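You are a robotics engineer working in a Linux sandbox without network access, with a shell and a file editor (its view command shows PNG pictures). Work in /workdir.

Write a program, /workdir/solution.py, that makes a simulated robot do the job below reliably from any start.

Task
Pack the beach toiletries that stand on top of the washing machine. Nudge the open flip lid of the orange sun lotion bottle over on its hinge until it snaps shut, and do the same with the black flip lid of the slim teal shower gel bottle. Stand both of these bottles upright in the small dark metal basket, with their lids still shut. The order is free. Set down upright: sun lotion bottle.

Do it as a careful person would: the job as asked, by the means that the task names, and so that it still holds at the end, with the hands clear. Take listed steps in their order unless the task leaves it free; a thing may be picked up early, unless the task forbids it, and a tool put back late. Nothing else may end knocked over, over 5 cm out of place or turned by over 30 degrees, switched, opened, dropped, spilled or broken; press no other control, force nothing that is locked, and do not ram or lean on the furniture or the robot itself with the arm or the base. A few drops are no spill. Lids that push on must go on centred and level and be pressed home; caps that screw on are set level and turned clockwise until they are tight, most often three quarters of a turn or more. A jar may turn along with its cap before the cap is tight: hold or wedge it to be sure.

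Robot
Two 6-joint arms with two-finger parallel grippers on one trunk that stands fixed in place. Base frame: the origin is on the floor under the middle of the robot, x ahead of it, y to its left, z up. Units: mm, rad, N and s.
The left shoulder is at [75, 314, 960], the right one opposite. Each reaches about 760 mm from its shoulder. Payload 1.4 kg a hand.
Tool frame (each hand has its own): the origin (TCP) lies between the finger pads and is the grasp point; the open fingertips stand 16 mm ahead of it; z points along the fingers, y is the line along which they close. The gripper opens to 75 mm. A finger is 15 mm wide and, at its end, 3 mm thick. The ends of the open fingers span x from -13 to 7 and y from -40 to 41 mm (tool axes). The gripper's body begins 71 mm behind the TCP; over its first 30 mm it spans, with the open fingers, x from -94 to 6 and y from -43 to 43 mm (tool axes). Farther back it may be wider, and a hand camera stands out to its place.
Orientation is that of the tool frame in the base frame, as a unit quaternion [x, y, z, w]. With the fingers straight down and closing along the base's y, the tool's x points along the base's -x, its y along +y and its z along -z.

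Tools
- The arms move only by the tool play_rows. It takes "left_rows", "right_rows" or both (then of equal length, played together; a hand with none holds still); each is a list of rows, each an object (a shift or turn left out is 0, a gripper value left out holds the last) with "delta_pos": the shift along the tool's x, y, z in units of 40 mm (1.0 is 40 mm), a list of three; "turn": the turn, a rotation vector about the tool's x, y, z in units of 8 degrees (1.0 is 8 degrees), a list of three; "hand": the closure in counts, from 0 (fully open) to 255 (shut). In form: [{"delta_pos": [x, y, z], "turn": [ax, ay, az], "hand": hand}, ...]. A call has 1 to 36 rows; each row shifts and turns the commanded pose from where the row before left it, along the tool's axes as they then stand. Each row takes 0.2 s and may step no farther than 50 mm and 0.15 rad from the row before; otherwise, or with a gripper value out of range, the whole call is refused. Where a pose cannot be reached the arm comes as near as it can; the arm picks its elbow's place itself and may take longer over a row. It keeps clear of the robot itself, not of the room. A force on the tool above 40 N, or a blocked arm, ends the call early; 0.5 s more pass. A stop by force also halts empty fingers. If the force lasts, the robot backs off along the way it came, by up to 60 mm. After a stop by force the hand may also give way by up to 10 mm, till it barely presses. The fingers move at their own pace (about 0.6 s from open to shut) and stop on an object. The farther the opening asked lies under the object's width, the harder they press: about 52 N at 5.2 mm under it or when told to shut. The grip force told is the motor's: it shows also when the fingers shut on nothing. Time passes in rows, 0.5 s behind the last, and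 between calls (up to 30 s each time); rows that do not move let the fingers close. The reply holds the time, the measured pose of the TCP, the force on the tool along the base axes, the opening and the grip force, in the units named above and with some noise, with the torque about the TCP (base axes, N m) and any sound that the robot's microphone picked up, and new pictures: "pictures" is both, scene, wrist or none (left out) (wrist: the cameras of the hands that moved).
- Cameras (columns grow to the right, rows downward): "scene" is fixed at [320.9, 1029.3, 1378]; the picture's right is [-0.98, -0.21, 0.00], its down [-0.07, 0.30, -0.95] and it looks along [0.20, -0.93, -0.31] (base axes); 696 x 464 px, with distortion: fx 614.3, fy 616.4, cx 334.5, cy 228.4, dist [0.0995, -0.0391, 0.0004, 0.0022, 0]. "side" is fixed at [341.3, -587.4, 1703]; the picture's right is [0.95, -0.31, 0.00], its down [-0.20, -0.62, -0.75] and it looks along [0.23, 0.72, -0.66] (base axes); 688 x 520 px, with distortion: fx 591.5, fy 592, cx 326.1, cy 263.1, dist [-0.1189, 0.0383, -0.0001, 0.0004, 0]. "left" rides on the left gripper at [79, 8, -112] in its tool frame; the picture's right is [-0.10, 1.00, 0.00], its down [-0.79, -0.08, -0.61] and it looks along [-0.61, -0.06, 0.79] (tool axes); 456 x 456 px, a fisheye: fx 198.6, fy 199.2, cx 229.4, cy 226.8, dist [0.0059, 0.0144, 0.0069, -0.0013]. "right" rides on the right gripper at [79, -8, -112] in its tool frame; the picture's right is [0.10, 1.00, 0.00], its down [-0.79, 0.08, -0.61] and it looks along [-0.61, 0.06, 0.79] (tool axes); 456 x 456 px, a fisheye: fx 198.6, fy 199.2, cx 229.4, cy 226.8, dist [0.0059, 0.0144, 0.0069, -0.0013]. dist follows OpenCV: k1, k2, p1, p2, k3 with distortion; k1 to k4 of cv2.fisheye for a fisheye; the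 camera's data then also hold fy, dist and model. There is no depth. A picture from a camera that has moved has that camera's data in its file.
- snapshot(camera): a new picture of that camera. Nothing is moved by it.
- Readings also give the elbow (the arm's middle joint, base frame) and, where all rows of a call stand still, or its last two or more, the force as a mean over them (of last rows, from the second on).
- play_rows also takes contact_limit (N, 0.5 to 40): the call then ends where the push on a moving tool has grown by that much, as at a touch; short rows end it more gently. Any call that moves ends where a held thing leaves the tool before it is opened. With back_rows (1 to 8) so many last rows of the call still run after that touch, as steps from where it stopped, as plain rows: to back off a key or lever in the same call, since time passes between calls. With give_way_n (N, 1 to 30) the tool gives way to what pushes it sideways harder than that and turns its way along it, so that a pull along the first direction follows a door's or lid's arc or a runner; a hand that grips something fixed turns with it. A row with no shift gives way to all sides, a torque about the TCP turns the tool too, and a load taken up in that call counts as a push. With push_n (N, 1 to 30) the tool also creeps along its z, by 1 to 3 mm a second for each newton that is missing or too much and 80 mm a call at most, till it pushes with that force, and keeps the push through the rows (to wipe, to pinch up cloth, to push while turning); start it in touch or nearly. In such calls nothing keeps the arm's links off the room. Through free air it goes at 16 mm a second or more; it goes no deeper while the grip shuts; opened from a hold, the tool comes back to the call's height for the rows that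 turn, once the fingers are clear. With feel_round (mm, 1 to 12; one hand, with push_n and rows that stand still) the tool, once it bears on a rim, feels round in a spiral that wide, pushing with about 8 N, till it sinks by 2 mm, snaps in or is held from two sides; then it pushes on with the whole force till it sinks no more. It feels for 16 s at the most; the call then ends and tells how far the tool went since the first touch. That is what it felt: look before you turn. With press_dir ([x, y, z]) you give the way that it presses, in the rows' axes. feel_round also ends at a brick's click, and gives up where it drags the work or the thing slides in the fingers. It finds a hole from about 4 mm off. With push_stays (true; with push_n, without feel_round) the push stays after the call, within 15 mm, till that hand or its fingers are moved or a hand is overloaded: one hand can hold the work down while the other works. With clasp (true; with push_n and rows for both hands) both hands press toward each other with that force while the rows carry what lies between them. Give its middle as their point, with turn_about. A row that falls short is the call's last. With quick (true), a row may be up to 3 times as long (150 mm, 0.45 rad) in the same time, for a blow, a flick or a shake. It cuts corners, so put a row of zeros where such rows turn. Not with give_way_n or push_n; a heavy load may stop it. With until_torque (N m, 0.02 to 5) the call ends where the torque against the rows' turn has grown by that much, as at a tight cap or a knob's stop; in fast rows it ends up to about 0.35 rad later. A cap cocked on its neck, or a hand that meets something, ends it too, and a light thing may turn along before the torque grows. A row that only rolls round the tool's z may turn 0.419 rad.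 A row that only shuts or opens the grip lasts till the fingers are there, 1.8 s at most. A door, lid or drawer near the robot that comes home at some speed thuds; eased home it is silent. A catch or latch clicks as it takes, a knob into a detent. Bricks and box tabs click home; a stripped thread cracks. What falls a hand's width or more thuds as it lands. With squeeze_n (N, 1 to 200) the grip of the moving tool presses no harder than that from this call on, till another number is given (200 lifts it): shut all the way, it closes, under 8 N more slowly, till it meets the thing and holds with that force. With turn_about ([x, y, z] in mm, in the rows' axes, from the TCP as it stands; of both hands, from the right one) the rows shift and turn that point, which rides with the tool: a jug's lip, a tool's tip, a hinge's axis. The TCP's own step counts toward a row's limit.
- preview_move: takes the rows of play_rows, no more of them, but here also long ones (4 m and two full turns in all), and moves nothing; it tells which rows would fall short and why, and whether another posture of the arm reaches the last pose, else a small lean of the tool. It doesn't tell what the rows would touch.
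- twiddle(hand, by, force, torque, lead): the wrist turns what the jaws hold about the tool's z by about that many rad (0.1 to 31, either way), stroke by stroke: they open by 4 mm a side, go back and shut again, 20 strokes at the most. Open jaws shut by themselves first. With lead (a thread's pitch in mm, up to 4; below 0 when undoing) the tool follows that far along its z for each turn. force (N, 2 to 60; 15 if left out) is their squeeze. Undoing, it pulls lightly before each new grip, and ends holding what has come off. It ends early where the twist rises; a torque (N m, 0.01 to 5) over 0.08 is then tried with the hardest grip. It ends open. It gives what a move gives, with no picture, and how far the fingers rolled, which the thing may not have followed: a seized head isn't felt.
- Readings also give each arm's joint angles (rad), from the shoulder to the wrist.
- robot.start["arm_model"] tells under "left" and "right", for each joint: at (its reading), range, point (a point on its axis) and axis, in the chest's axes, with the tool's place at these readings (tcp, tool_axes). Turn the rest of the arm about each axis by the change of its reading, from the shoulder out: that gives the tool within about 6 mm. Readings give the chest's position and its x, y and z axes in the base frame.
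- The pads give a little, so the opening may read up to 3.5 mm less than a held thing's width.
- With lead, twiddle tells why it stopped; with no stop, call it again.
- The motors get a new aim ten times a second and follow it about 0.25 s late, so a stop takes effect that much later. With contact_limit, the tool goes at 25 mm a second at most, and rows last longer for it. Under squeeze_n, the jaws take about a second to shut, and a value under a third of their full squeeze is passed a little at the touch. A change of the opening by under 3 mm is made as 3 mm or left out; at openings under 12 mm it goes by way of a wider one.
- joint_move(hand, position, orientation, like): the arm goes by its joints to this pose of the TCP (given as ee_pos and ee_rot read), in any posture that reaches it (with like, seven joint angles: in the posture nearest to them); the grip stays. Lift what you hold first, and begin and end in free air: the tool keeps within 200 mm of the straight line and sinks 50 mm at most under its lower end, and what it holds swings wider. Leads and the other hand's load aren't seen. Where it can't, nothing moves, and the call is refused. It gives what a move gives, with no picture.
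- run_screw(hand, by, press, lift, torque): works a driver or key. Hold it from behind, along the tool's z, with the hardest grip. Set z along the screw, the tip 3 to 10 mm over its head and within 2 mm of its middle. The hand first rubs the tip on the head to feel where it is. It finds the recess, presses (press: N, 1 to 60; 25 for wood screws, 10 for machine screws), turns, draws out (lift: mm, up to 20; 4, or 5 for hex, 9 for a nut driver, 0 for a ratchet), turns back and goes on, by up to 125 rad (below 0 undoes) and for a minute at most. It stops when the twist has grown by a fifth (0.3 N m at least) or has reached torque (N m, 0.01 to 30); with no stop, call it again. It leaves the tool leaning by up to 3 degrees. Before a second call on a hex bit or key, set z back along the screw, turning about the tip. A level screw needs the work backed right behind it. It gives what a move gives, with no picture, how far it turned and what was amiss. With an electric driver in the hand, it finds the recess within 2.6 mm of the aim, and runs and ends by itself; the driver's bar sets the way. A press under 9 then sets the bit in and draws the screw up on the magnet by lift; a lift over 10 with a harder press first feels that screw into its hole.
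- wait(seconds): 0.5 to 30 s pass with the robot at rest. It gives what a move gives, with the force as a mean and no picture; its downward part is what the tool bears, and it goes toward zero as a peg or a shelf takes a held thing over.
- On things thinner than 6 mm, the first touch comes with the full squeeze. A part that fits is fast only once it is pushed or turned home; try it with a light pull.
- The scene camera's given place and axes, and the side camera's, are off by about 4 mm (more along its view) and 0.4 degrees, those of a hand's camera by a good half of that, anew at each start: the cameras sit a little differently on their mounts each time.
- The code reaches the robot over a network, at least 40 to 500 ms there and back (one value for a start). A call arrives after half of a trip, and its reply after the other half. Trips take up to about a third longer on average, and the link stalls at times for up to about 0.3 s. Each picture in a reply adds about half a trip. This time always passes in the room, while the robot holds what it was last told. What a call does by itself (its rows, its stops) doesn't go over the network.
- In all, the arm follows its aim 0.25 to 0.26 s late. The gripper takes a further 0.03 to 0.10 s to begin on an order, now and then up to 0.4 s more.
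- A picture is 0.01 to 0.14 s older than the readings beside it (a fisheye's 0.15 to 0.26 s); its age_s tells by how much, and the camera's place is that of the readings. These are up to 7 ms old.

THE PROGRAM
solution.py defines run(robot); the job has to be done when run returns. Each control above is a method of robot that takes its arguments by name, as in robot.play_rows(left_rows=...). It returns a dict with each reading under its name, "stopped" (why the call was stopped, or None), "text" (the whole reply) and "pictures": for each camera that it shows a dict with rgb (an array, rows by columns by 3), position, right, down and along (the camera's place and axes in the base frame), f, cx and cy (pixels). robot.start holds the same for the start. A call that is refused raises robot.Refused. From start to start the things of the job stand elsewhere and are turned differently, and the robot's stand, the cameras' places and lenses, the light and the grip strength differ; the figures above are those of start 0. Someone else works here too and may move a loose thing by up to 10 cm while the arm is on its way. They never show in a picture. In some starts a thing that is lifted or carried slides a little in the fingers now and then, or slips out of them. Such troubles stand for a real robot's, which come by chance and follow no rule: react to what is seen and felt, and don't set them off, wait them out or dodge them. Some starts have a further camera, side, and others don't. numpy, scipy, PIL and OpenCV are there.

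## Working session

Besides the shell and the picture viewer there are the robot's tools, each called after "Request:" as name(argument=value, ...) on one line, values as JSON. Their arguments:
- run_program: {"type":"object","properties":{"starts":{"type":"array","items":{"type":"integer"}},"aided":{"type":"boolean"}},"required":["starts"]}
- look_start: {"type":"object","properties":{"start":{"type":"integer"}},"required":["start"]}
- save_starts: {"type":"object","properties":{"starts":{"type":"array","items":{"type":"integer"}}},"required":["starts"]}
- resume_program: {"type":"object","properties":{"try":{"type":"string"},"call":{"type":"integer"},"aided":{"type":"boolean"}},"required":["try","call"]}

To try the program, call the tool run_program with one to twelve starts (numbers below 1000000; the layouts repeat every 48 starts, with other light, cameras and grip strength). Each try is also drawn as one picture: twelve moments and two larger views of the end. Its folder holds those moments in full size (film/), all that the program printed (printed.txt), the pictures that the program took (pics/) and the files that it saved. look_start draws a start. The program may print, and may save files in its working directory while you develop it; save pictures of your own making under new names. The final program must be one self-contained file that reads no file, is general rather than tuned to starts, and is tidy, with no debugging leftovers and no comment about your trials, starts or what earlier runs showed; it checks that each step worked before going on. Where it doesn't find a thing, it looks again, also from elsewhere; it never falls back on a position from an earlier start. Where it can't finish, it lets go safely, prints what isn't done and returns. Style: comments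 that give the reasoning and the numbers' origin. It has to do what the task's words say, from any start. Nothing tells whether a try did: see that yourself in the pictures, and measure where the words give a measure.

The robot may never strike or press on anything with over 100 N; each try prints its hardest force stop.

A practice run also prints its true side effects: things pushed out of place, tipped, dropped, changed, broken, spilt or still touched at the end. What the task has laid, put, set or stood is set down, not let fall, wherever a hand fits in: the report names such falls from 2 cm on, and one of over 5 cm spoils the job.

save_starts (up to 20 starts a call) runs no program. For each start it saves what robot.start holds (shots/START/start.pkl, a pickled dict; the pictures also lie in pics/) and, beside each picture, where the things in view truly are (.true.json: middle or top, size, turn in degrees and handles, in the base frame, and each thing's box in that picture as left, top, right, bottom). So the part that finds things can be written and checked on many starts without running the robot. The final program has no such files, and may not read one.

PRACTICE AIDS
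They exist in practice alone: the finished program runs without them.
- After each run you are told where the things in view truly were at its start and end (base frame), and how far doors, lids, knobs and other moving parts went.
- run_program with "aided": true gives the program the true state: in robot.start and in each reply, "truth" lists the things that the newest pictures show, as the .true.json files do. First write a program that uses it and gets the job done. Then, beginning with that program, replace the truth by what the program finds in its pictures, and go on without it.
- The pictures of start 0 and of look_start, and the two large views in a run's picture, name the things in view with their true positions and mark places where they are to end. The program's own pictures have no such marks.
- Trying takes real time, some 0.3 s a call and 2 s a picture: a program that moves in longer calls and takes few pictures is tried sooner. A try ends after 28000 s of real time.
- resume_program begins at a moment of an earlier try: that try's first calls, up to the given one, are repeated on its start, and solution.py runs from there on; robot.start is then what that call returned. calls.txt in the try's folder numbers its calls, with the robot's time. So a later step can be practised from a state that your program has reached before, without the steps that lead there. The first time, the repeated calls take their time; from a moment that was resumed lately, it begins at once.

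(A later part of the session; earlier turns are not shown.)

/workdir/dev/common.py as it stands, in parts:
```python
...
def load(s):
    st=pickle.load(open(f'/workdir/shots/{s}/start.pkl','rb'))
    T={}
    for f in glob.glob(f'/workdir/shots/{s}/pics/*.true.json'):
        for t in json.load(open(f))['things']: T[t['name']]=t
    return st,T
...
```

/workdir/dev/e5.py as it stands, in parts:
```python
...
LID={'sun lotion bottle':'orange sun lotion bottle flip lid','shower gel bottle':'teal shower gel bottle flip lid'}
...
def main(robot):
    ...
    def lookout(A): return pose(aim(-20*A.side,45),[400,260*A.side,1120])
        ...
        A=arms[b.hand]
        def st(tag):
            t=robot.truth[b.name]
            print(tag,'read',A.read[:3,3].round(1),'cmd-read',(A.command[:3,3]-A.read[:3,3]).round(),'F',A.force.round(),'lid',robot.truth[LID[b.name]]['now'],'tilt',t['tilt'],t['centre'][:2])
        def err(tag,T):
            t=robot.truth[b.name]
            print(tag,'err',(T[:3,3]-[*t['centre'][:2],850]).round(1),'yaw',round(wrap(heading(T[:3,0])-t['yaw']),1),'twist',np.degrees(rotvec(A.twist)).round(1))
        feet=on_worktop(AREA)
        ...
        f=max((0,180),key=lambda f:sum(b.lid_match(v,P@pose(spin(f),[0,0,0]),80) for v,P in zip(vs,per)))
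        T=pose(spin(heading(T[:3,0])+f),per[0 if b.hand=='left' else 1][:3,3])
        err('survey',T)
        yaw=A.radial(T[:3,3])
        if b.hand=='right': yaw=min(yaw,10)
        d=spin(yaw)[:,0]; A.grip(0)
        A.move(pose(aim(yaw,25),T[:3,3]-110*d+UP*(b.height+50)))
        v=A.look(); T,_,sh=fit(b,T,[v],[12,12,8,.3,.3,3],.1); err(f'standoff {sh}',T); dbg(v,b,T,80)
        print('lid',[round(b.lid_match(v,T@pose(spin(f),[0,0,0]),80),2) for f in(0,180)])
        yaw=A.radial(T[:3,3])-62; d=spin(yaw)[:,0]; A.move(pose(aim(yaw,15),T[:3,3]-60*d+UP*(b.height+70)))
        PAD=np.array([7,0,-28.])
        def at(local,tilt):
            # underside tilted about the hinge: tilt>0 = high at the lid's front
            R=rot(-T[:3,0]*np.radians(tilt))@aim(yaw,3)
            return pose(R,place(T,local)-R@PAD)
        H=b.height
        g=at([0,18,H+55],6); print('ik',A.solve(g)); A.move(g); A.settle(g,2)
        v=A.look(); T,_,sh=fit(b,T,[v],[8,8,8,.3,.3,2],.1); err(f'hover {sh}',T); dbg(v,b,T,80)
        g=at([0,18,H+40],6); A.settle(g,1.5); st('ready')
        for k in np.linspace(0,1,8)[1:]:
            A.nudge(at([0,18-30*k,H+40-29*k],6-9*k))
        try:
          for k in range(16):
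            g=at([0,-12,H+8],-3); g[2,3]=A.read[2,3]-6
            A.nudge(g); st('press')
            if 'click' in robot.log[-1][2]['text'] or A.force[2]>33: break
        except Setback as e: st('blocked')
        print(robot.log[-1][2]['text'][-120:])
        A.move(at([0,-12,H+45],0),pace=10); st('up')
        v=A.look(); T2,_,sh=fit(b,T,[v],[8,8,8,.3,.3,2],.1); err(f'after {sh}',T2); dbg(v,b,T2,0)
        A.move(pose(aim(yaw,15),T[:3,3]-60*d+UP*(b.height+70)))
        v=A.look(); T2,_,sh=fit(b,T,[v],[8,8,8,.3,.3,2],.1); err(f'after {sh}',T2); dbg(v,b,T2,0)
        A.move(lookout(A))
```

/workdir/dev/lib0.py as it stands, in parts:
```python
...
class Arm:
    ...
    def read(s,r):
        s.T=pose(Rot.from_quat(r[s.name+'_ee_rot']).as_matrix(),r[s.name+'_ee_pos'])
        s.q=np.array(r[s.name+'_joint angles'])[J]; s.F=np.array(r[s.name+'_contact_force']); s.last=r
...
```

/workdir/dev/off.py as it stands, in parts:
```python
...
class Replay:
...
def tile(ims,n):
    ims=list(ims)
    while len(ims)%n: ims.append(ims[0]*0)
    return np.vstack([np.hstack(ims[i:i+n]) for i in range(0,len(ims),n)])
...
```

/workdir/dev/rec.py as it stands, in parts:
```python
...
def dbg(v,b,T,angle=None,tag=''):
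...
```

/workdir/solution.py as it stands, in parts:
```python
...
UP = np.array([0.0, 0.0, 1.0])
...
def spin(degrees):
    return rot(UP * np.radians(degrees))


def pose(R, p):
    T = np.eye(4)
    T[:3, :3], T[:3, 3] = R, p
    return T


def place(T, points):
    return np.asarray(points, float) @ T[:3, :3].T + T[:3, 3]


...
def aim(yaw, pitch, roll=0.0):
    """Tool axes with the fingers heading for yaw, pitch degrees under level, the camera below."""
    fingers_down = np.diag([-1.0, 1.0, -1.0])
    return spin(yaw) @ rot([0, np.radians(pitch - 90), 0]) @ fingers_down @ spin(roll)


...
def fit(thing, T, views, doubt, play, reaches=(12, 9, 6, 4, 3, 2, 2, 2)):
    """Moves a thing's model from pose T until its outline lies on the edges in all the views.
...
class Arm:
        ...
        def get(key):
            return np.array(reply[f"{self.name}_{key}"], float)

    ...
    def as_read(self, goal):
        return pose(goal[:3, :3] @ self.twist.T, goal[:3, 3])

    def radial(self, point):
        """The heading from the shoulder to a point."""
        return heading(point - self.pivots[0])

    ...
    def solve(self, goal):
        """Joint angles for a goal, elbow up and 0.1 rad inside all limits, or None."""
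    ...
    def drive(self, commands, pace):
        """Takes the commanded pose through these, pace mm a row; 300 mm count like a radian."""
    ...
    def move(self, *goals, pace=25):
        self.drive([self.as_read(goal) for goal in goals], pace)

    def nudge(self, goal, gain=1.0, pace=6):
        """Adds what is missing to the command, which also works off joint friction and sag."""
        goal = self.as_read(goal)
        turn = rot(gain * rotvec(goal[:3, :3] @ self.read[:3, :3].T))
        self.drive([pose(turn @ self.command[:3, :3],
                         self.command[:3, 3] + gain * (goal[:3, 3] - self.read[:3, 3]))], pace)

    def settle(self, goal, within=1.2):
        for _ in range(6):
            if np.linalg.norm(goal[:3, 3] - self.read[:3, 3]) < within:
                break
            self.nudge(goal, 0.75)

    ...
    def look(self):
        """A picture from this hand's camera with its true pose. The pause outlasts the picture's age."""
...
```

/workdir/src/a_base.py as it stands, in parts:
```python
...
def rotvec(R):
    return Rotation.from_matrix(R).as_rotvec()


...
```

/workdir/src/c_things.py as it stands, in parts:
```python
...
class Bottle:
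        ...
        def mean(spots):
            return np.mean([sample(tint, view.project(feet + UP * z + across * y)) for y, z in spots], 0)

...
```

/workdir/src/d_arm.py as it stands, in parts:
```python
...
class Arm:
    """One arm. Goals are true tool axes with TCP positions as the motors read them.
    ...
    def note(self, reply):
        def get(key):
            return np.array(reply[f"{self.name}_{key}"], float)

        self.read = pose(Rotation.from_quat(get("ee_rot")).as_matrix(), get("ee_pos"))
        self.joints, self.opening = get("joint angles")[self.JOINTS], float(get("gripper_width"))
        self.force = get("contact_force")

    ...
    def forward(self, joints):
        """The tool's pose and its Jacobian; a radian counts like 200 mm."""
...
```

Request:
run_program(starts=[0], aided=true)

```text
start 0: the program ran to its end; ended at 116 s after 100 calls; force stops 0; side effects: shower gel bottle tipped; picture: runs/011_start0/film.png
truly, at the start (base frame, mm): orange sun lotion bottle flip lid middle [593.0, 368.0, 1016.0], turned to 80.0 degrees (shut 0.0, open 150.0); teal shower gel bottle flip lid middle [674.0, -169.0, 1036.0], turned to 80.0 degrees (shut 0.0, open 150.0); sun lotion bottle middle [593.0, 353.0, 926.0], turned 2.0 degrees; top basket top [673.0, 124.0, 854.0], turned -166.0 degrees; shower gel bottle middle [667.0, -182.0, 936.0], turned -28.0 degrees; washing machine start button middle [544.0, -175.0, 760.0], slid to -0.0 (shut 0.0, open 2.0); tumble dryer water tank middle [598.0, -362.0, 768.0], slid to 0.0 (shut 0.0, open 200.0); tumble dryer program dial middle [516.0, -545.0, 776.0], turned to 0.0 degrees (shut 0.0, open 315.0); washing machine power button middle [544.0, -70.0, 760.0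], slid to -0.0 (shut 0.0, open 2.0); washing machine program dial middle [536.0, 85.0, 776.0], turned to 0.0 degrees (shut 0.0, open 315.0); tumble dryer power button middle [524.0, -700.0, 760.0], slid to -0.0 (shut 0.0, open 2.0)
truly, at the end (base frame, mm): orange sun lotion bottle flip lid middle [594.0, 353.0, 1008.0], turned to 8.1 degrees (shut 0.0, open 150.0); teal shower gel bottle flip lid middle [462.0, -207.0, 863.0], turned to 8.1 degrees (shut 0.0, open 150.0); sun lotion bottle middle [594.0, 353.0, 926.0], turned 2.0 degrees; top basket top [673.0, 124.0, 854.0], turned -166.0 degrees; shower gel bottle middle [554.0, -197.0, 866.0], turned -84.0 degrees; wire basket middle [673.0, 124.0, 902.0], turned -166.0 degrees; tumble dryer water tank middle [598.0, -362.0, 768.0], slid to 0.0 (shut 0.0, open 200.0); tumble dryer program dial middle [516.0, -545.0, 776.0], turned to 0.0 degrees (shut 0.0, open 315.0); washing machine program dial middle [536.0, 85.0, 776.0], turned to 0.0 degrees (shut 0.0, open 315.0); washing machine soap drawer middle [627.0, 266.0, 770.0], slid to 0.0 (shut 0.0, open 200.0); washing machine start button middle [544.0, -175.0, 760.0], slid to -0.0 (shut 0.0, open 2.0); laundry liquid bottle cap middle [830.0, 250.0, 1043.0], turned -90.0 degrees
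truly, parts that move: orange sun lotion bottle flip lid turns from 0 (shut) to 150 (open) degrees: 80 at the start, 5.8 to 80 on the way, 8.1 at the end; teal shower gel bottle flip lid turns from 0 (shut) to 150 (open) degrees: 80 at the start, 5.1 to 80 on the way, 8.1 at the end; washing machine start button slides from 0 (shut) to 2 (open) mm: -0 at the start, -0 to -0 on the way, -0 at the end; tumble dryer water tank slides from 0 (shut) to 200 (open) mm: 0 at the start, 0 to 0 on the way, 0 at the end; tumble dryer program dial turns from 0 (shut) to 315 (open) degrees: 0 at the start, 0 to 0 on the way, 0 at the end; washing machine power button slides from 0 (shut) to 2 (open) mm: -0 at the start, -0 to -0 on the way, -0 at the end; washing machine program dial turns from 0 (shut) to 315 (open) degrees: 0 at the start, 0 to 0 on the way, 0 at the end; tumble dryer power button slides from 0 (shut) to 2 (open) mm: -0 at the start, -0 to -0 on the way, -0 at the end
is stretched; short by 6.0 mm and 0.017 rad)'} 
   [call 69 t=81.1] {'right hand out of reach, approached as far as the arm can': 'row 1 (row 1: the arm is stretched; short by 4.0 mm and 0.0 rad)'} 
ready read [ 693.6 -190.7 1059.6] cmd-read [38.  8. 50.] F [-5. -2.  0.] lid 76.3 tilt 0 [667.0, -182.0]
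   [call 71 t=82.8] {'right hand out of reach, approached as far as the arm can': 'row 1 (row 1: the arm is stretched; short by 4.0 mm and 0.017 rad)'} 
press read [ 683.3 -218.5 1033.5] cmd-read [33.  8. 43.] F [11.  5.  3.] lid 7.9 tilt 0 [666.0, -182.0]
press read [ 683.6 -218.7 1033.3] cmd-read [33.  9. 37.] F [11.  5.  4.] lid 7.5 tilt 0 [666.0, -182.0]
press read [ 683.1 -217.7 1032.8] cmd-read [33.  9. 32.] F [8. 4. 3.] lid 7.3 tilt 0 [666.0, -182.0]
press read [ 682.3 -218.2 1032.4] cmd-read [34. 10. 26.] F [-6. -2.  1.] lid 7.6 tilt 0 [666.0, -182.0]
press read [ 682.3 -217.7 1031.8] cmd-read [35. 10. 21.] F [-6. -3.  3.] lid 7.3 tilt 0 [666.0, -182.0]
press read [ 683.2 -217.5 1031.4] cmd-read [36.  9. 15.] F [-7. -3.  3.] lid 7.2 tilt 0 [666.0, -182.0]
press read [ 684.2 -218.4 1031.3] cmd-read [35. 10.  9.] F [-3.  0.  4.] lid 6.8 tilt 0 [667.0, -182.0]
press read [ 684.6 -218.5 1031.1] cmd-read [34. 11.  3.] F [-2. -0.  4.] lid 6.5 tilt 0 [667.0, -182.0]
press read [ 684.1 -218.5 1031. ] cmd-read [33. 12. -3.] F [3. 1. 6.] lid 6.2 tilt 0 [666.0, -182.0]
press read [ 683.3 -218.3 1030.4] cmd-read [33. 12. -8.] F [-9. -5.  6.] lid 6.5 tilt 0 [666.0, -182.0]
press read [ 683.8 -216.5 1030.3] cmd-read [ 33.  11. -14.] F [ 9.  3. 10.] lid 5.9 tilt 0 [666.0, -182.0]
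press read [ 683.6 -218.3 1029.6] cmd-read [ 33.  12. -19.] F [-5. -3.  6.] lid 6.0 tilt 0 [666.0, -182.0]
press read [ 683.8 -217.9 1029.5] cmd-read [ 32.  12. -25.] F [-1.  0.  9.] lid 5.6 tilt 0 [666.0, -182.0]
press read [ 683.8 -218.  1029.4] cmd-read [ 32.  12. -31.] F [-0.  0. 10.] lid 5.6 tilt 0 [666.0, -182.0]
press read [ 684.2 -218.2 1028.9] cmd-read [ 31.  12. -37.] F [-5. -2. 10.] lid 5.5 tilt 0 [666.0, -182.0]
press read [ 684.1 -218.2 1028.5] cmd-read [ 30.  13. -42.] F [-4. -1. 10.] lid 5.1 tilt 0 [667.0, -182.0]
-2.269]
chest position: [-0.3, 0.2, 960.1]
chest axes: [[1.0, 0.0, 0.0003], [0.0, 1.0, -0.0001], [-0.0003, 0.0001, 1.0]]
up read [ 655.5 -236.6 1031.8] cmd-read [28. 19. 32.] F [5. 2. 2.] lid 7.5 tilt 14 [649.0, -193.0]
after [0.02325581] err [21.9  6.3 -8.5] yaw -0.5 twist [ 1.1 -1.   1.6]
after [0.03731343] err [117.8  11.3  -7.1] yaw 56.5 twist [ 0.6 -1.3  1.2]
```

```bash
cd /workdir; head -30 runs/011_start0/printed.txt | cut -c1-170
```

```text
survey err [ 4.3 -0.7  3. ] yaw 1.4 twist [-1.2  2.2  0.3]
standoff [0.67010309] err [-4.3  1.   8.3] yaw 1.7 twist [-1.5  2.2  0.6]
lid [np.float64(0.44), np.float64(0.26)]
ik [-0.40090563  0.70747997  1.46413705 -1.04709798  0.18262731  0.50186337]
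hover [0.] err [-4.3  1.   8.3] yaw 1.7 twist [-1.5 -0.9 -2. ]
ready read [ 604.   348.9 1056.8] cmd-read [-2. -2.  4.] F [ 5.  2. -1.] lid 80.0 tilt 0 [593.0, 353.0]
press read [ 606.2  317.9 1026.3] cmd-read [ 1. -0. -7.] F [-0.  0.  2.] lid 17.7 tilt 0 [593.0, 353.0]
press read [ 605.9  317.7 1022.6] cmd-read [ 0. -0. -9.] F [1. 2. 2.] lid 8.0 tilt 0 [593.0, 353.0]
press read [ 605.8  317.7 1022.1] cmd-read [  0.   0. -14.] F [-5. -2.  1.] lid 7.9 tilt 0 [593.0, 352.0]
press read [ 605.8  317.5 1022.1] cmd-read [ -0.   1. -20.] F [-2.  1.  4.] lid 7.8 tilt 0 [593.0, 352.0]
press read [ 605.8  317.4 1021.5] cmd-read [ -0.   1. -26.] F [-4. -2.  4.] lid 7.5 tilt 0 [593.0, 352.0]
press read [ 606.3  317.4 1021. ] cmd-read [ -1.   2. -31.] F [-5. -2.  4.] lid 7.4 tilt 0 [593.0, 352.0]
press read [ 606.4  317.8 1020.4] cmd-read [ -2.   2. -37.] F [-4. -1.  8.] lid 7.2 tilt 0 [593.0, 352.0]
press read [ 606.4  318.2 1019.8] cmd-read [ -3.   2. -42.] F [-4. -1.  7.] lid 7.1 tilt 0 [593.0, 352.0]
press read [ 607.2  317.6 1019.8] cmd-read [ -5.   2. -48.] F [0. 1. 9.] lid 6.9 tilt 0 [594.0, 352.0]
press read [ 606.8  317.8 1019.6] cmd-read [ -6.   2. -54.] F [-2. -1.  8.] lid 6.6 tilt 0 [593.0, 352.0]
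press read [ 606.5  317.9 1018.7] cmd-read [ -7.   2. -59.] F [-4. -1.  9.] lid 6.7 tilt 0 [593.0, 352.0]
press read [ 606.9  318.3 1018.2] cmd-read [ -8.   2. -65.] F [-2. -0. 11.] lid 6.6 tilt 0 [593.0, 352.0]
press read [ 607.   318.3 1017.8] cmd-read [-10.   2. -70.] F [-5. -2. 11.] lid 6.5 tilt 0 [593.0, 353.0]
press read [ 607.   318.5 1017.9] cmd-read [-11.   1. -76.] F [ 1.  0. 14.] lid 6.1 tilt 0 [594.0, 352.0]
press read [ 607.4  317.9 1017.2] cmd-read [-13.   1. -82.] F [-0.  0. 14.] lid 6.2 tilt 0 [594.0, 352.0]
press read [ 607.3  318.3 1016.9] cmd-read [-15.   1. -87.] F [ 1.  1. 16.] lid 5.8 tilt 0 [594.0, 352.0]
2.618]
chest position: [-0.3, -0.1, 960.1]
chest axes: [[1.0, 0.0, 0.0004], [0.0, 1.0, 0.0002], [-0.0004, -0.0002, 1.0]]
up read [ 606.5  316.5 1049.2] cmd-read [-1.  2. 11.] F [ 4.  2. -2.] lid 8.1 tilt 0 [594.0, 353.0]
after [0.27083333] err [-9.3  2.8 10.6] yaw 1.9 twist [-1.2  0.5 -1.7]
after [0.67777778] err [-6.8  6.   3.8] yaw 1.8 twist [ 0.2  1.3 -1.7]
survey err [ 8.3  0.5 -7.1] yaw 0.1 twist [ 1.4 -1.7  0. ]
standoff [0.63716814] err [ 6.5 -0.6 -8.6] yaw 0.4 twist [ 0.7 -1.7 -0. ]
```

```bash
cd /workdir; python - <<'EOF'
s=open('dev/e5.py').read()
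s=s.replace("        yaw=A.radial(T[:3,3])-62; d=spin(yaw)[:,0]; A.move(pose(aim(yaw,15),T[:3,3]-60*d+UP*(b.height+70)))\n","")
a=s.index("        try:\n          for k in range(16)"); b=s.index("        A.move(lookout(A))\n",a)
s=s[:a]+'''        st('folded')
        A.move(at([0,-12,H+45],0),pace=10)
        TIP=np.array([7,0,16.]); Rm=aim(yaw,55)
        def tip(local): return pose(Rm,place(T,local)-Rm@TIP)
        print('ik',A.solve(tip([0,-10,H+30])))
        A.move(tip([0,-10,H+30])); A.settle(tip([0,-10,H+30]),2)
        v=A.look(); T,_,sh=fit(b,T,[v],[8,8,8,.3,.3,2],.1); err(f'steep {sh}',T); dbg(v,b,T,8)
        A.settle(tip([0,-10,H+16]),1.5)
        try:
          for k in range(30):
            g=tip([0,-10,H+8]); g[2,3]=A.read[2,3]-4
            A.nudge(g); st('press')
            if k==6: dbg(A.look(),b,T,8)
            if 'click' in robot.log[-1][2]['text'] or A.force[2]>36: break
        except Setback as e: st('blocked')
        print(robot.log[-1][2]['text'][-120:])
        A.move(tip([0,-10,H+35]),pace=10); st('up')
        v=A.look(); T2,_,sh=fit(b,T,[v],[8,8,8,.3,.3,2],.1); err(f'after {sh}',T2); dbg(v,b,T2,0)
'''+s[b:]
open('dev/e5.py','w').write(s)
EOF
cat src/[a-d]*.py dev/rec.py dev/e5.py > solution.py
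```

```text
(no output)
```

Request:
run_program(starts=[3], aided=true)

```text
start 3: the program ran to its end; ended at 195 s after 130 calls; force stops 0; side effects: none; picture: runs/012_start3/film.png
truly, at the start (base frame, mm): orange sun lotion bottle flip lid middle [549.0, 301.0, 1016.0], turned to 80.0 degrees (shut 0.0, open 150.0); teal shower gel bottle flip lid middle [531.0, -118.0, 1036.0], turned to 80.0 degrees (shut 0.0, open 150.0); sun lotion bottle middle [562.0, 295.0, 926.0], turned 67.0 degrees; top basket top [587.0, 99.0, 854.0], turned 112.0 degrees; shower gel bottle middle [517.0, -117.0, 936.0], turned -93.0 degrees; tumble dryer water tank middle [548.0, -362.0, 768.0], slid to 0.0 (shut 0.0, open 200.0); washing machine start button middle [494.0, -175.0, 760.0], slid to -0.0 (shut 0.0, open 2.0); tumble dryer program dial middle [466.0, -545.0, 776.0], turned to 0.0 degrees (shut 0.0, open 315.0); washing machine power button middle [494.0, -70.0, 760.0], slid to -0.0 (shut 0.0, open 2.0); washing machine soap drawer middle [577.0, 266.0, 770.0], slid to 0.0 (shut 0.0, open 200.0); washing machine program dial middle [486.0, 85.0, 776.0], turned to 0.0 degrees (shut 0.0, open 315.0); wire basket middle [587.0, 99.0, 902.0], turned 112.0 degrees; t-shirt middle [767.0, -504.0, 880.0], its own corners [[713.0, -349.0, 858.0], [829.0, -342.0, 855.0], [685.0, -449.0, 856.0], [851.0, -446.0, 861.0]], 26% lying open; tumble dryer power button middle [474.0, -700.0, 760.0], slid to -0.0 (shut 0.0, open 2.0)
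truly, at the end (base frame, mm): orange sun lotion bottle flip lid middle [564.0, 295.0, 1006.0], turned to -0.0 degrees (shut 0.0, open 150.0); teal shower gel bottle flip lid middle [518.0, -116.0, 1026.0], turned to -0.0 degrees (shut 0.0, open 150.0); sun lotion bottle middle [564.0, 295.0, 926.0], turned 67.0 degrees; top basket top [587.0, 99.0, 854.0], turned 112.0 degrees; shower gel bottle middle [518.0, -116.0, 936.0], turned -93.0 degrees; wire basket middle [587.0, 99.0, 902.0], turned 112.0 degrees; washing machine start button middle [494.0, -175.0, 760.0], slid to -0.0 (shut 0.0, open 2.0); laundry liquid bottle cap middle [780.0, 250.0, 1043.0], turned -90.0 degrees; washing machine soap drawer middle [577.0, 266.0, 770.0], slid to 0.0 (shut 0.0, open 200.0); washing machine program dial middle [486.0, 85.0, 776.0], turned to 0.0 degrees (shut 0.0, open 315.0); tumble dryer water tank middle [548.0, -362.0, 768.0], slid to 0.0 (shut 0.0, open 200.0); fabric conditioner bottle cap middle [780.0, 110.0, 1043.0], turned -90.0 degrees; washing machine power button middle [494.0, -70.0, 760.0], slid to -0.0 (shut 0.0, open 2.0); laundry liquid bottle middle [780.0, 250.0, 950.0], turned -90.0 degrees
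truly, parts that move: orange sun lotion bottle flip lid turns from 0 (shut) to 150 (open) degrees: 80 at the start, -0 to 80 on the way, -0 at the end; teal shower gel bottle flip lid turns from 0 (shut) to 150 (open) degrees: 80 at the start, -0 to 80 on the way, -0 at the end; tumble dryer water tank slides from 0 (shut) to 200 (open) mm: 0 at the start, 0 to 0 on the way, 0 at the end; washing machine start button slides from 0 (shut) to 2 (open) mm: -0 at the start, -0 to -0 on the way, -0 at the end; tumble dryer program dial turns from 0 (shut) to 315 (open) degrees: 0 at the start, 0 to 0 on the way, 0 at the end; washing machine power button slides from 0 (shut) to 2 (open) mm: -0 at the start, -0 to -0 on the way, -0 at the end; washing machine soap drawer slides from 0 (shut) to 200 (open) mm: 0 at the start, 0 to 0 on the way, 0 at the end; washing machine program dial turns from 0 (shut) to 315 (open) degrees: 0 at the start, 0 to 0 on the way, 0 at the end
6 tilt 1 [518.0, -117.0]
press read [ 511.  -117.3 1049.8] cmd-read [ -5.  -2. -15.] F [-3. -2.  1.] lid 7.4 tilt 1 [519.0, -117.0]
press read [ 508.8 -117.8 1049.3] cmd-read [ -5.  -2. -18.] F [-7. -3. -1.] lid 7.5 tilt 0 [517.0, -117.0]
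press read [ 508.7 -117.8 1049.2] cmd-read [ -5.  -2. -22.] F [-2. -0.  4.] lid 7.4 tilt 0 [517.0, -117.0]
press read [ 508.9 -117.7 1048.8] cmd-read [ -6.  -2. -26.] F [-4. -2.  3.] lid 7.2 tilt 0 [518.0, -117.0]
press read [ 511.3 -116.7 1049. ] cmd-read [ -9.  -3. -30.] F [-6. -3.  2.] lid 7.1 tilt 1 [519.0, -117.0]
press read [ 511.6 -116.  1048.8] cmd-read [-12.  -4. -34.] F [-7. -2.  3.] lid 6.9 tilt 1 [519.0, -117.0]
press read [ 512.2 -117.  1048.6] cmd-read [-16.  -5. -38.] F [1. 1. 9.] lid 6.6 tilt 1 [519.0, -117.0]
press read [ 509.7 -117.2 1047.9] cmd-read [-17.  -5. -41.] F [-4. -2.  7.] lid 6.5 tilt 0 [518.0, -117.0]
press read [ 509.3 -115.6 1047.6] cmd-read [-18.  -7. -45.] F [-7. -3.  6.] lid 6.5 tilt 1 [518.0, -117.0]
press read [ 509.4 -117.6 1047.3] cmd-read [-19.  -7. -48.] F [-4. -2.  9.] lid 6.3 tilt 0 [518.0, -117.0]
press read [ 509.7 -117.3 1047.1] cmd-read [-20.  -7. -52.] F [-6. -2.  9.] lid 6.2 tilt 0 [518.0, -117.0]
press read [ 511.3 -116.7 1047.2] cmd-read [-23.  -8. -56.] F [ 1.  0. 14.] lid 6.0 tilt 1 [519.0, -117.0]
press read [ 511.3 -116.7 1046.8] cmd-read [-26.  -9. -60.] F [-5. -3.  9.] lid 5.9 tilt 1 [519.0, -117.0]
press read [ 511.3 -116.3 1046.8] cmd-read [-29. -10. -64.] F [ 0.  0. 14.] lid 5.8 tilt 1 [520.0, -117.0]
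press read [ 511.  -116.4 1046.3] cmd-read [-31. -12. -67.] F [-3. -2. 13.] lid 5.5 tilt 1 [520.0, -117.0]
press read [ 510.8 -116.2 1045.5] cmd-read [-34. -13. -71.] F [-3. -2. 14.] lid 5.3 tilt 1 [520.0, -117.0]
press read [ 511.2 -117.5 1045.3] cmd-read [-36. -13. -74.] F [-2.  1. 16.] lid 5.3 tilt 1 [520.0, -117.0]
press read [ 510.7 -116.6 1044.8] cmd-read [-39. -14. -78.] F [ 0.  0. 18.] lid 5.0 tilt 1 [520.0, -117.0]
press read [ 511.2 -116.8 1044.4] cmd-read [-41. -15. -81.] F [-2. -0. 19.] lid 4.9 tilt 1 [520.0, -117.0]
   [call 126 t=186.1] {'heard': 'click'} 
press read [ 510.6 -117.1 1042.7] cmd-read [-44. -15. -84.] F [-2. -1. 19.] lid -0.0 tilt 1 [520.0, -117.0]

chest position: [-0.1, -0.0, 960.1]
chest axes: [[1.0, 0.0, 0.0004], [0.0, 1.0, 0.0], [-0.0004, 0.0, 1.0]]
heard: click
up read [ 506.3 -117.9 1073.2] cmd-read [ 2.  0. -1.] F [-6. -2. -5.] lid -0.0 tilt 1 [517.0, -116.0]
after [0.64347826] err [ 4.1  1.3 -2.2] yaw -0.7 twist [-0.7  0.3 -3.6]
```

```bash
cd /workdir; head -32 runs/012_start3/printed.txt | cut -c1-150
```

```text
survey err [ 5.6 -0.2  1.4] yaw 0.7 twist [-1.1  0.5 -1.2]
standoff [0.80373832] err [2.2 2.3 3.1] yaw -1.0 twist [-1.1  0.3 -1.3]
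lid [np.float64(0.5), np.float64(0.09)]
ik [-0.02908403  0.12497607  2.19168452 -0.79577755  1.51300228  0.02030119]
hover [0.57894737] err [-0.5  3.3  5.5] yaw -0.6 twist [-0.9  0.3 -1.5]
ready read [ 573.   305.5 1054.7] cmd-read [-0.  0. -5.] F [4. 0. 3.] lid 80.0 tilt 0 [562.0, 295.0]
folded read [ 601.   293.7 1021.5] cmd-read [ 3. -2. -2.] F [-6.  1.  0.] lid 8.1 tilt 0 [564.0, 294.0]
ik [ 0.00815709  0.6143441   0.79084991  1.11935817  1.55352782 -0.02866362]
steep [0.7961165] err [2.1 2.7 1.9] yaw 0.6 twist [-1.2  0.3 -1.1]
press read [ 571.5  291.1 1037.2] cmd-read [-1.  1.  2.] F [-1.  0. -0.] lid 8.1 tilt 0 [564.0, 294.0]
press read [ 570.8  292.8 1032.1] cmd-read [-0.  0.  3.] F [6. 1. 3.] lid 8.1 tilt 0 [564.0, 294.0]
press read [ 573.5  292.7 1030.4] cmd-read [-2.  0.  1.] F [6. 1. 5.] lid 7.9 tilt 1 [564.0, 294.0]
press read [ 573.   292.3 1030.3] cmd-read [-3.  1. -3.] F [6. 0. 5.] lid 7.8 tilt 1 [564.0, 294.0]
press read [ 572.9  292.1 1030. ] cmd-read [-4.  1. -7.] F [ 3. -0.  4.] lid 7.8 tilt 0 [564.0, 294.0]
press read [ 571.5  293.7 1029.7] cmd-read [ -4.  -0. -10.] F [ 1. -0.  1.] lid 7.8 tilt 0 [564.0, 294.0]
press read [ 572.6  292.4 1029.2] cmd-read [ -4.   0. -14.] F [-7. -0. -1.] lid 7.6 tilt 0 [564.0, 294.0]
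press read [ 575.   293.1 1028.9] cmd-read [ -8.  -0. -17.] F [-9. -1. -2.] lid 7.6 tilt 1 [565.0, 294.0]
press read [ 572.6  291.8 1028.7] cmd-read [ -8.   0. -21.] F [-2.  0.  3.] lid 7.5 tilt 0 [564.0, 294.0]
press read [ 573.1  292.5 1028.7] cmd-read [-10.   0. -25.] F [-2.  0.  2.] lid 7.4 tilt 1 [564.0, 294.0]
press read [ 576.   291.7 1028.7] cmd-read [-14.   1. -29.] F [ 7. -0. 10.] lid 7.2 tilt 2 [566.0, 294.0]
press read [ 575.4  292.1 1028.2] cmd-read [-17.   2. -33.] F [5. 0. 8.] lid 7.1 tilt 2 [566.0, 294.0]
press read [ 572.2  293.3 1027.7] cmd-read [-18.   1. -36.] F [-9.  0.  2.] lid 7.1 tilt 0 [564.0, 294.0]
press read [ 575.1  293.  1027.4] cmd-read [-21.   1. -40.] F [-3. -0.  5.] lid 6.9 tilt 1 [565.0, 294.0]
press read [ 575.5  292.6 1027.4] cmd-read [-25.   1. -44.] F [ 4. -1. 11.] lid 6.8 tilt 2 [566.0, 294.0]
press read [ 575.8  291.7 1026.9] cmd-read [-29.   1. -47.] F [-1.  0.  8.] lid 6.6 tilt 2 [566.0, 294.0]
press read [ 574.5  292.8 1026.6] cmd-read [-31.   1. -51.] F [-1. -1.  8.] lid 6.5 tilt 1 [565.0, 294.0]
press read [ 574.4  293.1 1026.5] cmd-read [-34.   1. -55.] F [ 5. -1. 13.] lid 6.3 tilt 1 [565.0, 294.0]
press read [ 574.   293.1 1026.1] cmd-read [-36.   0. -59.] F [ 2. -1. 13.] lid 6.3 tilt 1 [565.0, 294.0]
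press read [ 573.2  292.4 1025.5] cmd-read [-37.   0. -62.] F [ 2. -0. 12.] lid 6.1 tilt 1 [565.0, 294.0]
press read [ 573.1  292.  1025.3] cmd-read [-39.   1. -66.] F [ 1. -1. 14.] lid 6.2 tilt 1 [565.0, 294.0]
press read [ 574.5  293.3 1023. ] cmd-read [-41.   0. -68.] F [ 2. -0. 12.] lid 5.9 tilt 0 [564.0, 294.0]
press read [ 575.6  292.3 1022.5] cmd-read [-45.   0. -71.] F [-5. -1. 10.] lid 5.7 tilt 1 [565.0, 294.0]
```

```bash
cd /workdir; sed -n 33,52p runs/012_start3/printed.txt | cut -c1-150; cd dev; python t4.py 012_start3 55 62;  python t4.py 012_start3 120 127; python - <<'EOF'
import cv2,glob
from off import tile
ims=[cv2.resize(cv2.imread(f)[150:850,106:806],(400,400),interpolation=cv2.INTER_AREA) for f in sorted(glob.glob('/workdir/runs/012_start3/dbg*.jpg'))]
cv2.imwrite('m1.png',tile(ims,5))
EOF
```

```text
press read [ 576.8  291.2 1022.2] cmd-read [-50.   2. -75.] F [ 3.  0. 15.] lid 5.5 tilt 2 [566.0, 294.0]
press read [ 576.5  291.6 1021.9] cmd-read [-55.   3. -78.] F [-3. -0. 12.] lid 5.3 tilt 1 [566.0, 294.0]
press read [ 574.6  292.8 1021.7] cmd-read [-57.   2. -82.] F [-4. -0. 13.] lid 5.3 tilt 1 [565.0, 294.0]
press read [ 575.5  292.8 1020.7] cmd-read [-61.   2. -85.] F [ 3. -1. 17.] lid 5.0 tilt 1 [565.0, 294.0]
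   [call 67 t=98.8] {'heard': 'click'} 
press read [ 573.4  292.4 1018.9] cmd-read [-63.   2. -87.] F [-4. -0. 15.] lid -0.0 tilt 0 [564.0, 295.0]
position: [-0.1, -0.1, 960.1]
chest axes: [[1.0, 0.0, 0.0003], [0.0, 1.0, 0.0002], [-0.0003, -0.0002, 1.0]]
heard: click
up read [ 570.2  293.2 1055.4] cmd-read [ 2. -1.  0.] F [-7. -0. -5.] lid -0.0 tilt 1 [563.0, 295.0]
after [0.80582524] err [2.4 2.3 1.9] yaw -0.2 twist [-1.2  0.3 -1.2]
survey err [ 5.4  4.9 -2.7] yaw 0.2 twist [-0.7 -0.1 -3.2]
standoff [0.64102564] err [5.4 1.7 0.6] yaw -0.9 twist [-0.6  0.3 -4. ]
lid [np.float64(0.53), np.float64(0.13)]
ik [ 0.41954144  0.18832026  1.86359076 -0.32763304  1.82055562  0.13217365]
hover [0.45833333] err [ 1.3 -0.7  1.9] yaw -1.6 twist [-1.1  0.6 -4.1]
ready read [ 565.7 -114.2 1065.9] cmd-read [-0. -1.  0.] F [-0.  0.  0.] lid 80.0 tilt 0 [517.0, -117.0]
folded read [ 533.8 -111.2 1043.8] cmd-read [-0. -0. -6.] F [1. 0. 2.] lid 13.5 tilt 0 [517.0, -117.0]
ik [0.42055539 0.50660988 0.88976941 1.14214124 1.73157614 0.27338005]
steep [0.56410256] err [ 4.6 -0.5 -1.5] yaw -1.3 twist [-0.7  0.4 -3.9]
55 l dq [-0.001  0.056  0.034  0.11   0.002 -0.003] tau [-0.13 -4.11 -2.71 -0.67  0.03 -0.09] F [-1.   0.4  8.1] M [0.03, -0.03, -0.07] [6.6]
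56 l dq [-0.     0.06   0.04   0.116  0.004 -0.001] tau [ 0.37 -4.18 -2.72 -0.66 -0.19  0.07] F [-1.3 -0.7  8.1] M [-0.06, -0.09, 0.0] [6.5]
57 l dq [-0.     0.065  0.043  0.124  0.001 -0.003] tau [ 0.41 -6.07 -5.32 -2.49 -0.17  0.01] F [ 5.1 -0.8 13. ] M [-0.01, 0.02, -0.03] [6.3]
58 l dq [ 0.001  0.071  0.045  0.132  0.001 -0.004] tau [ 0.29 -6.18 -4.77 -1.78 -0.11  0.02] F [ 2.  -0.6 12.8] M [0.01, 0.01, 0.0] [6.3]
59 l dq [ 0.001  0.081  0.041  0.141  0.002 -0.003] tau [ 0.05 -5.8  -4.5  -1.69 -0.03 -0.01] F [ 1.9 -0.1 12. ] M [0.01, -0.01, -0.01] [6.1]
60 l dq [-0.001  0.087  0.044  0.144 -0.001 -0.004] tau [ 0.45 -6.66 -4.89 -1.65 -0.15  0.04] F [ 0.8 -0.9 13.5] M [0.02, -0.05, 0.01] [6.2]
61 l dq [ 0.002  0.09   0.043  0.153  0.002 -0.002] tau [ 0.02 -5.94 -4.63 -1.8   0.02  0.04] F [ 2.  -0.2 12.1] M [0.04, -0.08, 0.07] [5.9]
62 l dq [ 0.002  0.086  0.061  0.153  0.004 -0.001] tau [ 0.56 -5.42 -2.91 -0.15 -0.15  0.05] F [-4.7 -1.1 10.1] M [0.06, -0.12, 0.04] [5.7]
120 r dq [-0.001  0.089  0.045  0.118 -0.014  0.001] tau [-0.03 -6.61 -4.93 -1.53  0.23 -0.01] F [ 0.1  0.  14.1] M [-0.05, -0.06, -0.01] [5.8]
121 r dq [-0.003  0.094  0.049  0.127 -0.02  -0.001] tau [-0.07 -6.43 -4.07 -0.67  0.18 -0.1 ] F [-2.9 -1.5 13.1] M [-0.01, -0.03, 0.07] [5.5]
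122 r dq [-0.004  0.099  0.052  0.136 -0.021 -0.002] tau [-0.31 -6.95 -4.34 -0.65  0.27 -0.08] F [-3.3 -2.1 14.1] M [0.01, -0.04, 0.03] [5.3]
123 r dq [-0.002  0.1    0.064  0.136 -0.022  0.   ] tau [ 0.58 -7.58 -5.29 -1.34  0.03  0.07] F [-1.9  0.6 15.9] M [-0.03, -0.05, -0.04] [5.3]
124 r dq [-0.003  0.106  0.065  0.145 -0.024  0.   ] tau [ 0.13 -8.31 -6.31 -2.02  0.21  0.01] F [ 0.5  0.5 17.9] M [-0.06, -0.04, 0.0] [5.0]
125 r dq [-0.003  0.112  0.067  0.155 -0.027 -0.   ] tau [ 0.05 -8.86 -6.23 -1.61  0.22  0.02] F [-1.6 -0.5 18.6] M [-0.01, -0.05, -0.02] [4.9]
126 r dq [-0.002  0.116  0.07   0.159 -0.028  0.   ] tau [-0.   -9.02 -6.21 -1.49  0.25 -0.04] F [-2.1 -0.9 18.8] M [-0.02, -0.08, 0.02] [-0.0]
127 r dq [-0.001  0.012 -0.016  0.005 -0.002 -0.004] tau [ 0.07  1.7   2.49  1.96 -0.1  -0.01] F [-6.2 -2.3 -5.4] M [0.07, -0.02, -0.03] [-0.0]
```

View /workdir/dev/m1.png

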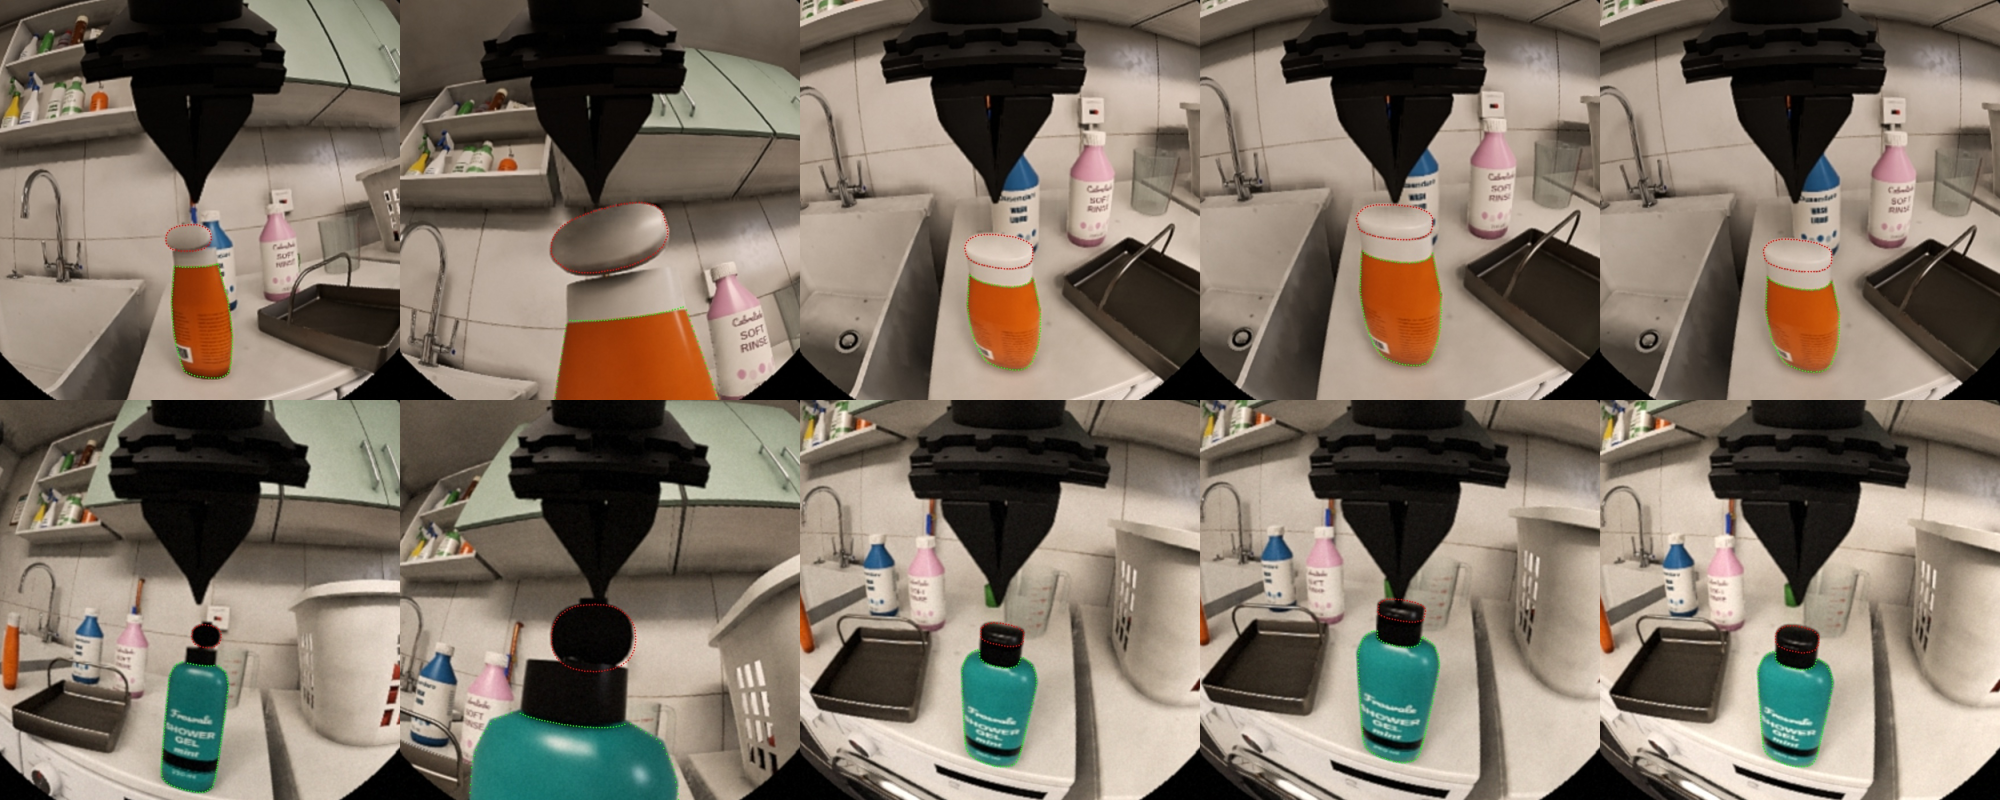

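```bash
cd /workdir/dev; python t4.py 011_start0 40 44 | cut -c1-140;  python t4.py 011_start0 92 96 | cut -c1-140; python - <<'EOF'
from off import *
np.set_printoptions(suppress=True,precision=2)
for run in ['011_start0','012_start3']:
    log=pickle.load(open(f'/workdir/runs/{run}/log.pkl','rb'))
    R=Replay(log); arms={n:Arm(R,n) for n in('left','right')}
    for A in arms.values():
        E=[]
        for n,k,r in log:
            if 'left_ee_pos' in r:
                A.note(r); T,_=A.forward(A.joints); E.append(np.r_[T[:3,3]-A.read[:3,3],np.degrees(rotvec(T[:3,:3]@A.read[:3,:3].T))])
        print(run,A.name,np.abs(E).max(0),np.mean(E,0))
EOF
```

```text
40 l dq [-0.001  0.078  0.053  0.081  0.06  -0.007] tau [ 0.67 -5.67 -2.89 -0.54 -1.2   0.26] F [-4.9 -1.5 11. ] M [0.34, 0.3, 0.06] [6.5]
41 l dq [ 0.001  0.085  0.05   0.112  0.066 -0.024] tau [-0.44 -6.46 -4.58 -1.19 -0.32  0.19] F [ 0.8  0.5 13.7] M [0.39, 0.55, 0.18] [6.1]
42 l dq [ 0.     0.089  0.056  0.12   0.072 -0.025] tau [-0.25 -6.93 -4.72 -1.25 -0.7   0.11] F [-0.3  0.5 14.3] M [0.41, 0.45, -0.03] [6.2]
43 l dq [ 0.001  0.094  0.059  0.136  0.08  -0.03 ] tau [-0.89 -7.52 -5.36 -1.48 -0.33  0.09] F [ 0.7  1.3 15.7] M [0.5, 0.53, 0.19] [5.8]
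44 l dq [-0.004 -0.015 -0.01   0.002 -0.002  0.007] tau [-0.99  1.18 -0.02 -0.19  0.79 -0.21] F [ 4.   1.9 -1.6] M [0.02, -0.01, 0.02] [8.1]
92 r dq [   0.567  138.362 -271.2    136.878   -0.03     3.969] tau [-0.61 -6.23 -3.22 -0.75  1.05 -0.18] F [-5.3 -1.8 10. ] M [0.27, 0.17, 
93 r dq [ -53.043  185.026 -364.1    145.824    9.895  -87.487] tau [-0.35 -6.18 -3.42 -0.88  0.7  -0.13] F [-3.5 -1.3 10.2] M [0.29, 0.22, 
94 r dq [ 0.054  0.345 -0.78   0.568  0.344  0.2  ] tau [ 1.04 -0.58 -1.44 -0.58 -0.71  0.19] F [4.8 2.3 1.8] M [0.04, 0.07, -0.03] [7.5]
011_start0 left [0.38 0.95 0.86 0.14 0.2  0.16] [-0.01  0.12  0.09 -0.01 -0.01 -0.  ]
011_start0 right [0.38 0.74 0.94 0.11 0.17 0.2 ] [ 0.02  0.    0.14 -0.01  0.   -0.01]
012_start3 left [0.5  0.78 1.19 0.11 0.18 0.2 ] [ 0.15  0.12  0.06 -0.01 -0.    0.03]
012_start3 right [0.68 0.58 0.95 0.16 0.18 0.17] [ 0.22  0.11  0.01  0.02 -0.01  0.02]
```

```bash
cd /workdir; python - <<'EOF'
s=open('dev/e5.py').read()
a=s.index("        try:\n          for k in range(30)"); b=s.index("        A.move(tip([0,-10,H+35]),pace=10)")
s=s[:a]+'''        g=tip([0,-10,H+9]); A.settle(g,2)
        q=A.joints.copy()
        for _ in range(10):
            Tq,J=A.forward(q); q=q+np.linalg.solve(J,np.r_[A.command[:3,3]-Tq[:3,3],200*rotvec(A.command[:3,:3]@Tq[:3,:3].T)])
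        K=np.array([80,80,80,10,10,10])*1000.
        hist=[]
        try:
          for k in range(25):
            Tq,J=A.forward(A.joints); lever=-(J[2]+np.cross(J[3:].T/200,Tq[:3,:3]@TIP)[:,2])
            gr=A.as_read(g); miss=np.r_[gr[:3,3]-A.read[:3,3],200*rotvec(gr[:3,:3]@A.read[:3,:3].T)]; miss[2]=0
            q=q+lever*2/K+0.4*np.linalg.solve(J,miss)
            if (q-A.joints)[3]>0.25: print('limit'); break
            A.drive([A.forward(q)[0]],10); lead=q-A.joints
            t=robot.truth[b.name]
            hist.append('%.0f/%.0f:%.1f,t%d'%(lead[1]*K[1]/lever[1],lead[3]*K[3]/lever[3],robot.truth[LID[b.name]]['now'],t['tilt']))
            if robot.log[-1][2].get('heard'): break
        except Setback as e: st('blocked')
        print('RESULT',b.hand,'lever',lever.round(),hist[1::3],hist[-2:])
'''+s[b:]
s=s.replace("        yaw=A.radial(T[:3,3])\n","        if np.linalg.norm((T[:3,3]-A.pivots[1])[:2])>510: continue\n        yaw=A.radial(T[:3,3])\n")
s=s.replace("def st(tag):\n","def st(tag):\n            if tag!='blocked': return\n").replace("def err(tag,T):\n","def err(tag,T):\n            return\n").replace("print('ik',","(").replace("print('lid',","(")
open('dev/e5.py','w').write(s)
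EOF
cat src/[a-d]*.py dev/rec.py dev/e5.py > solution.py
```

```text
(no output)
```

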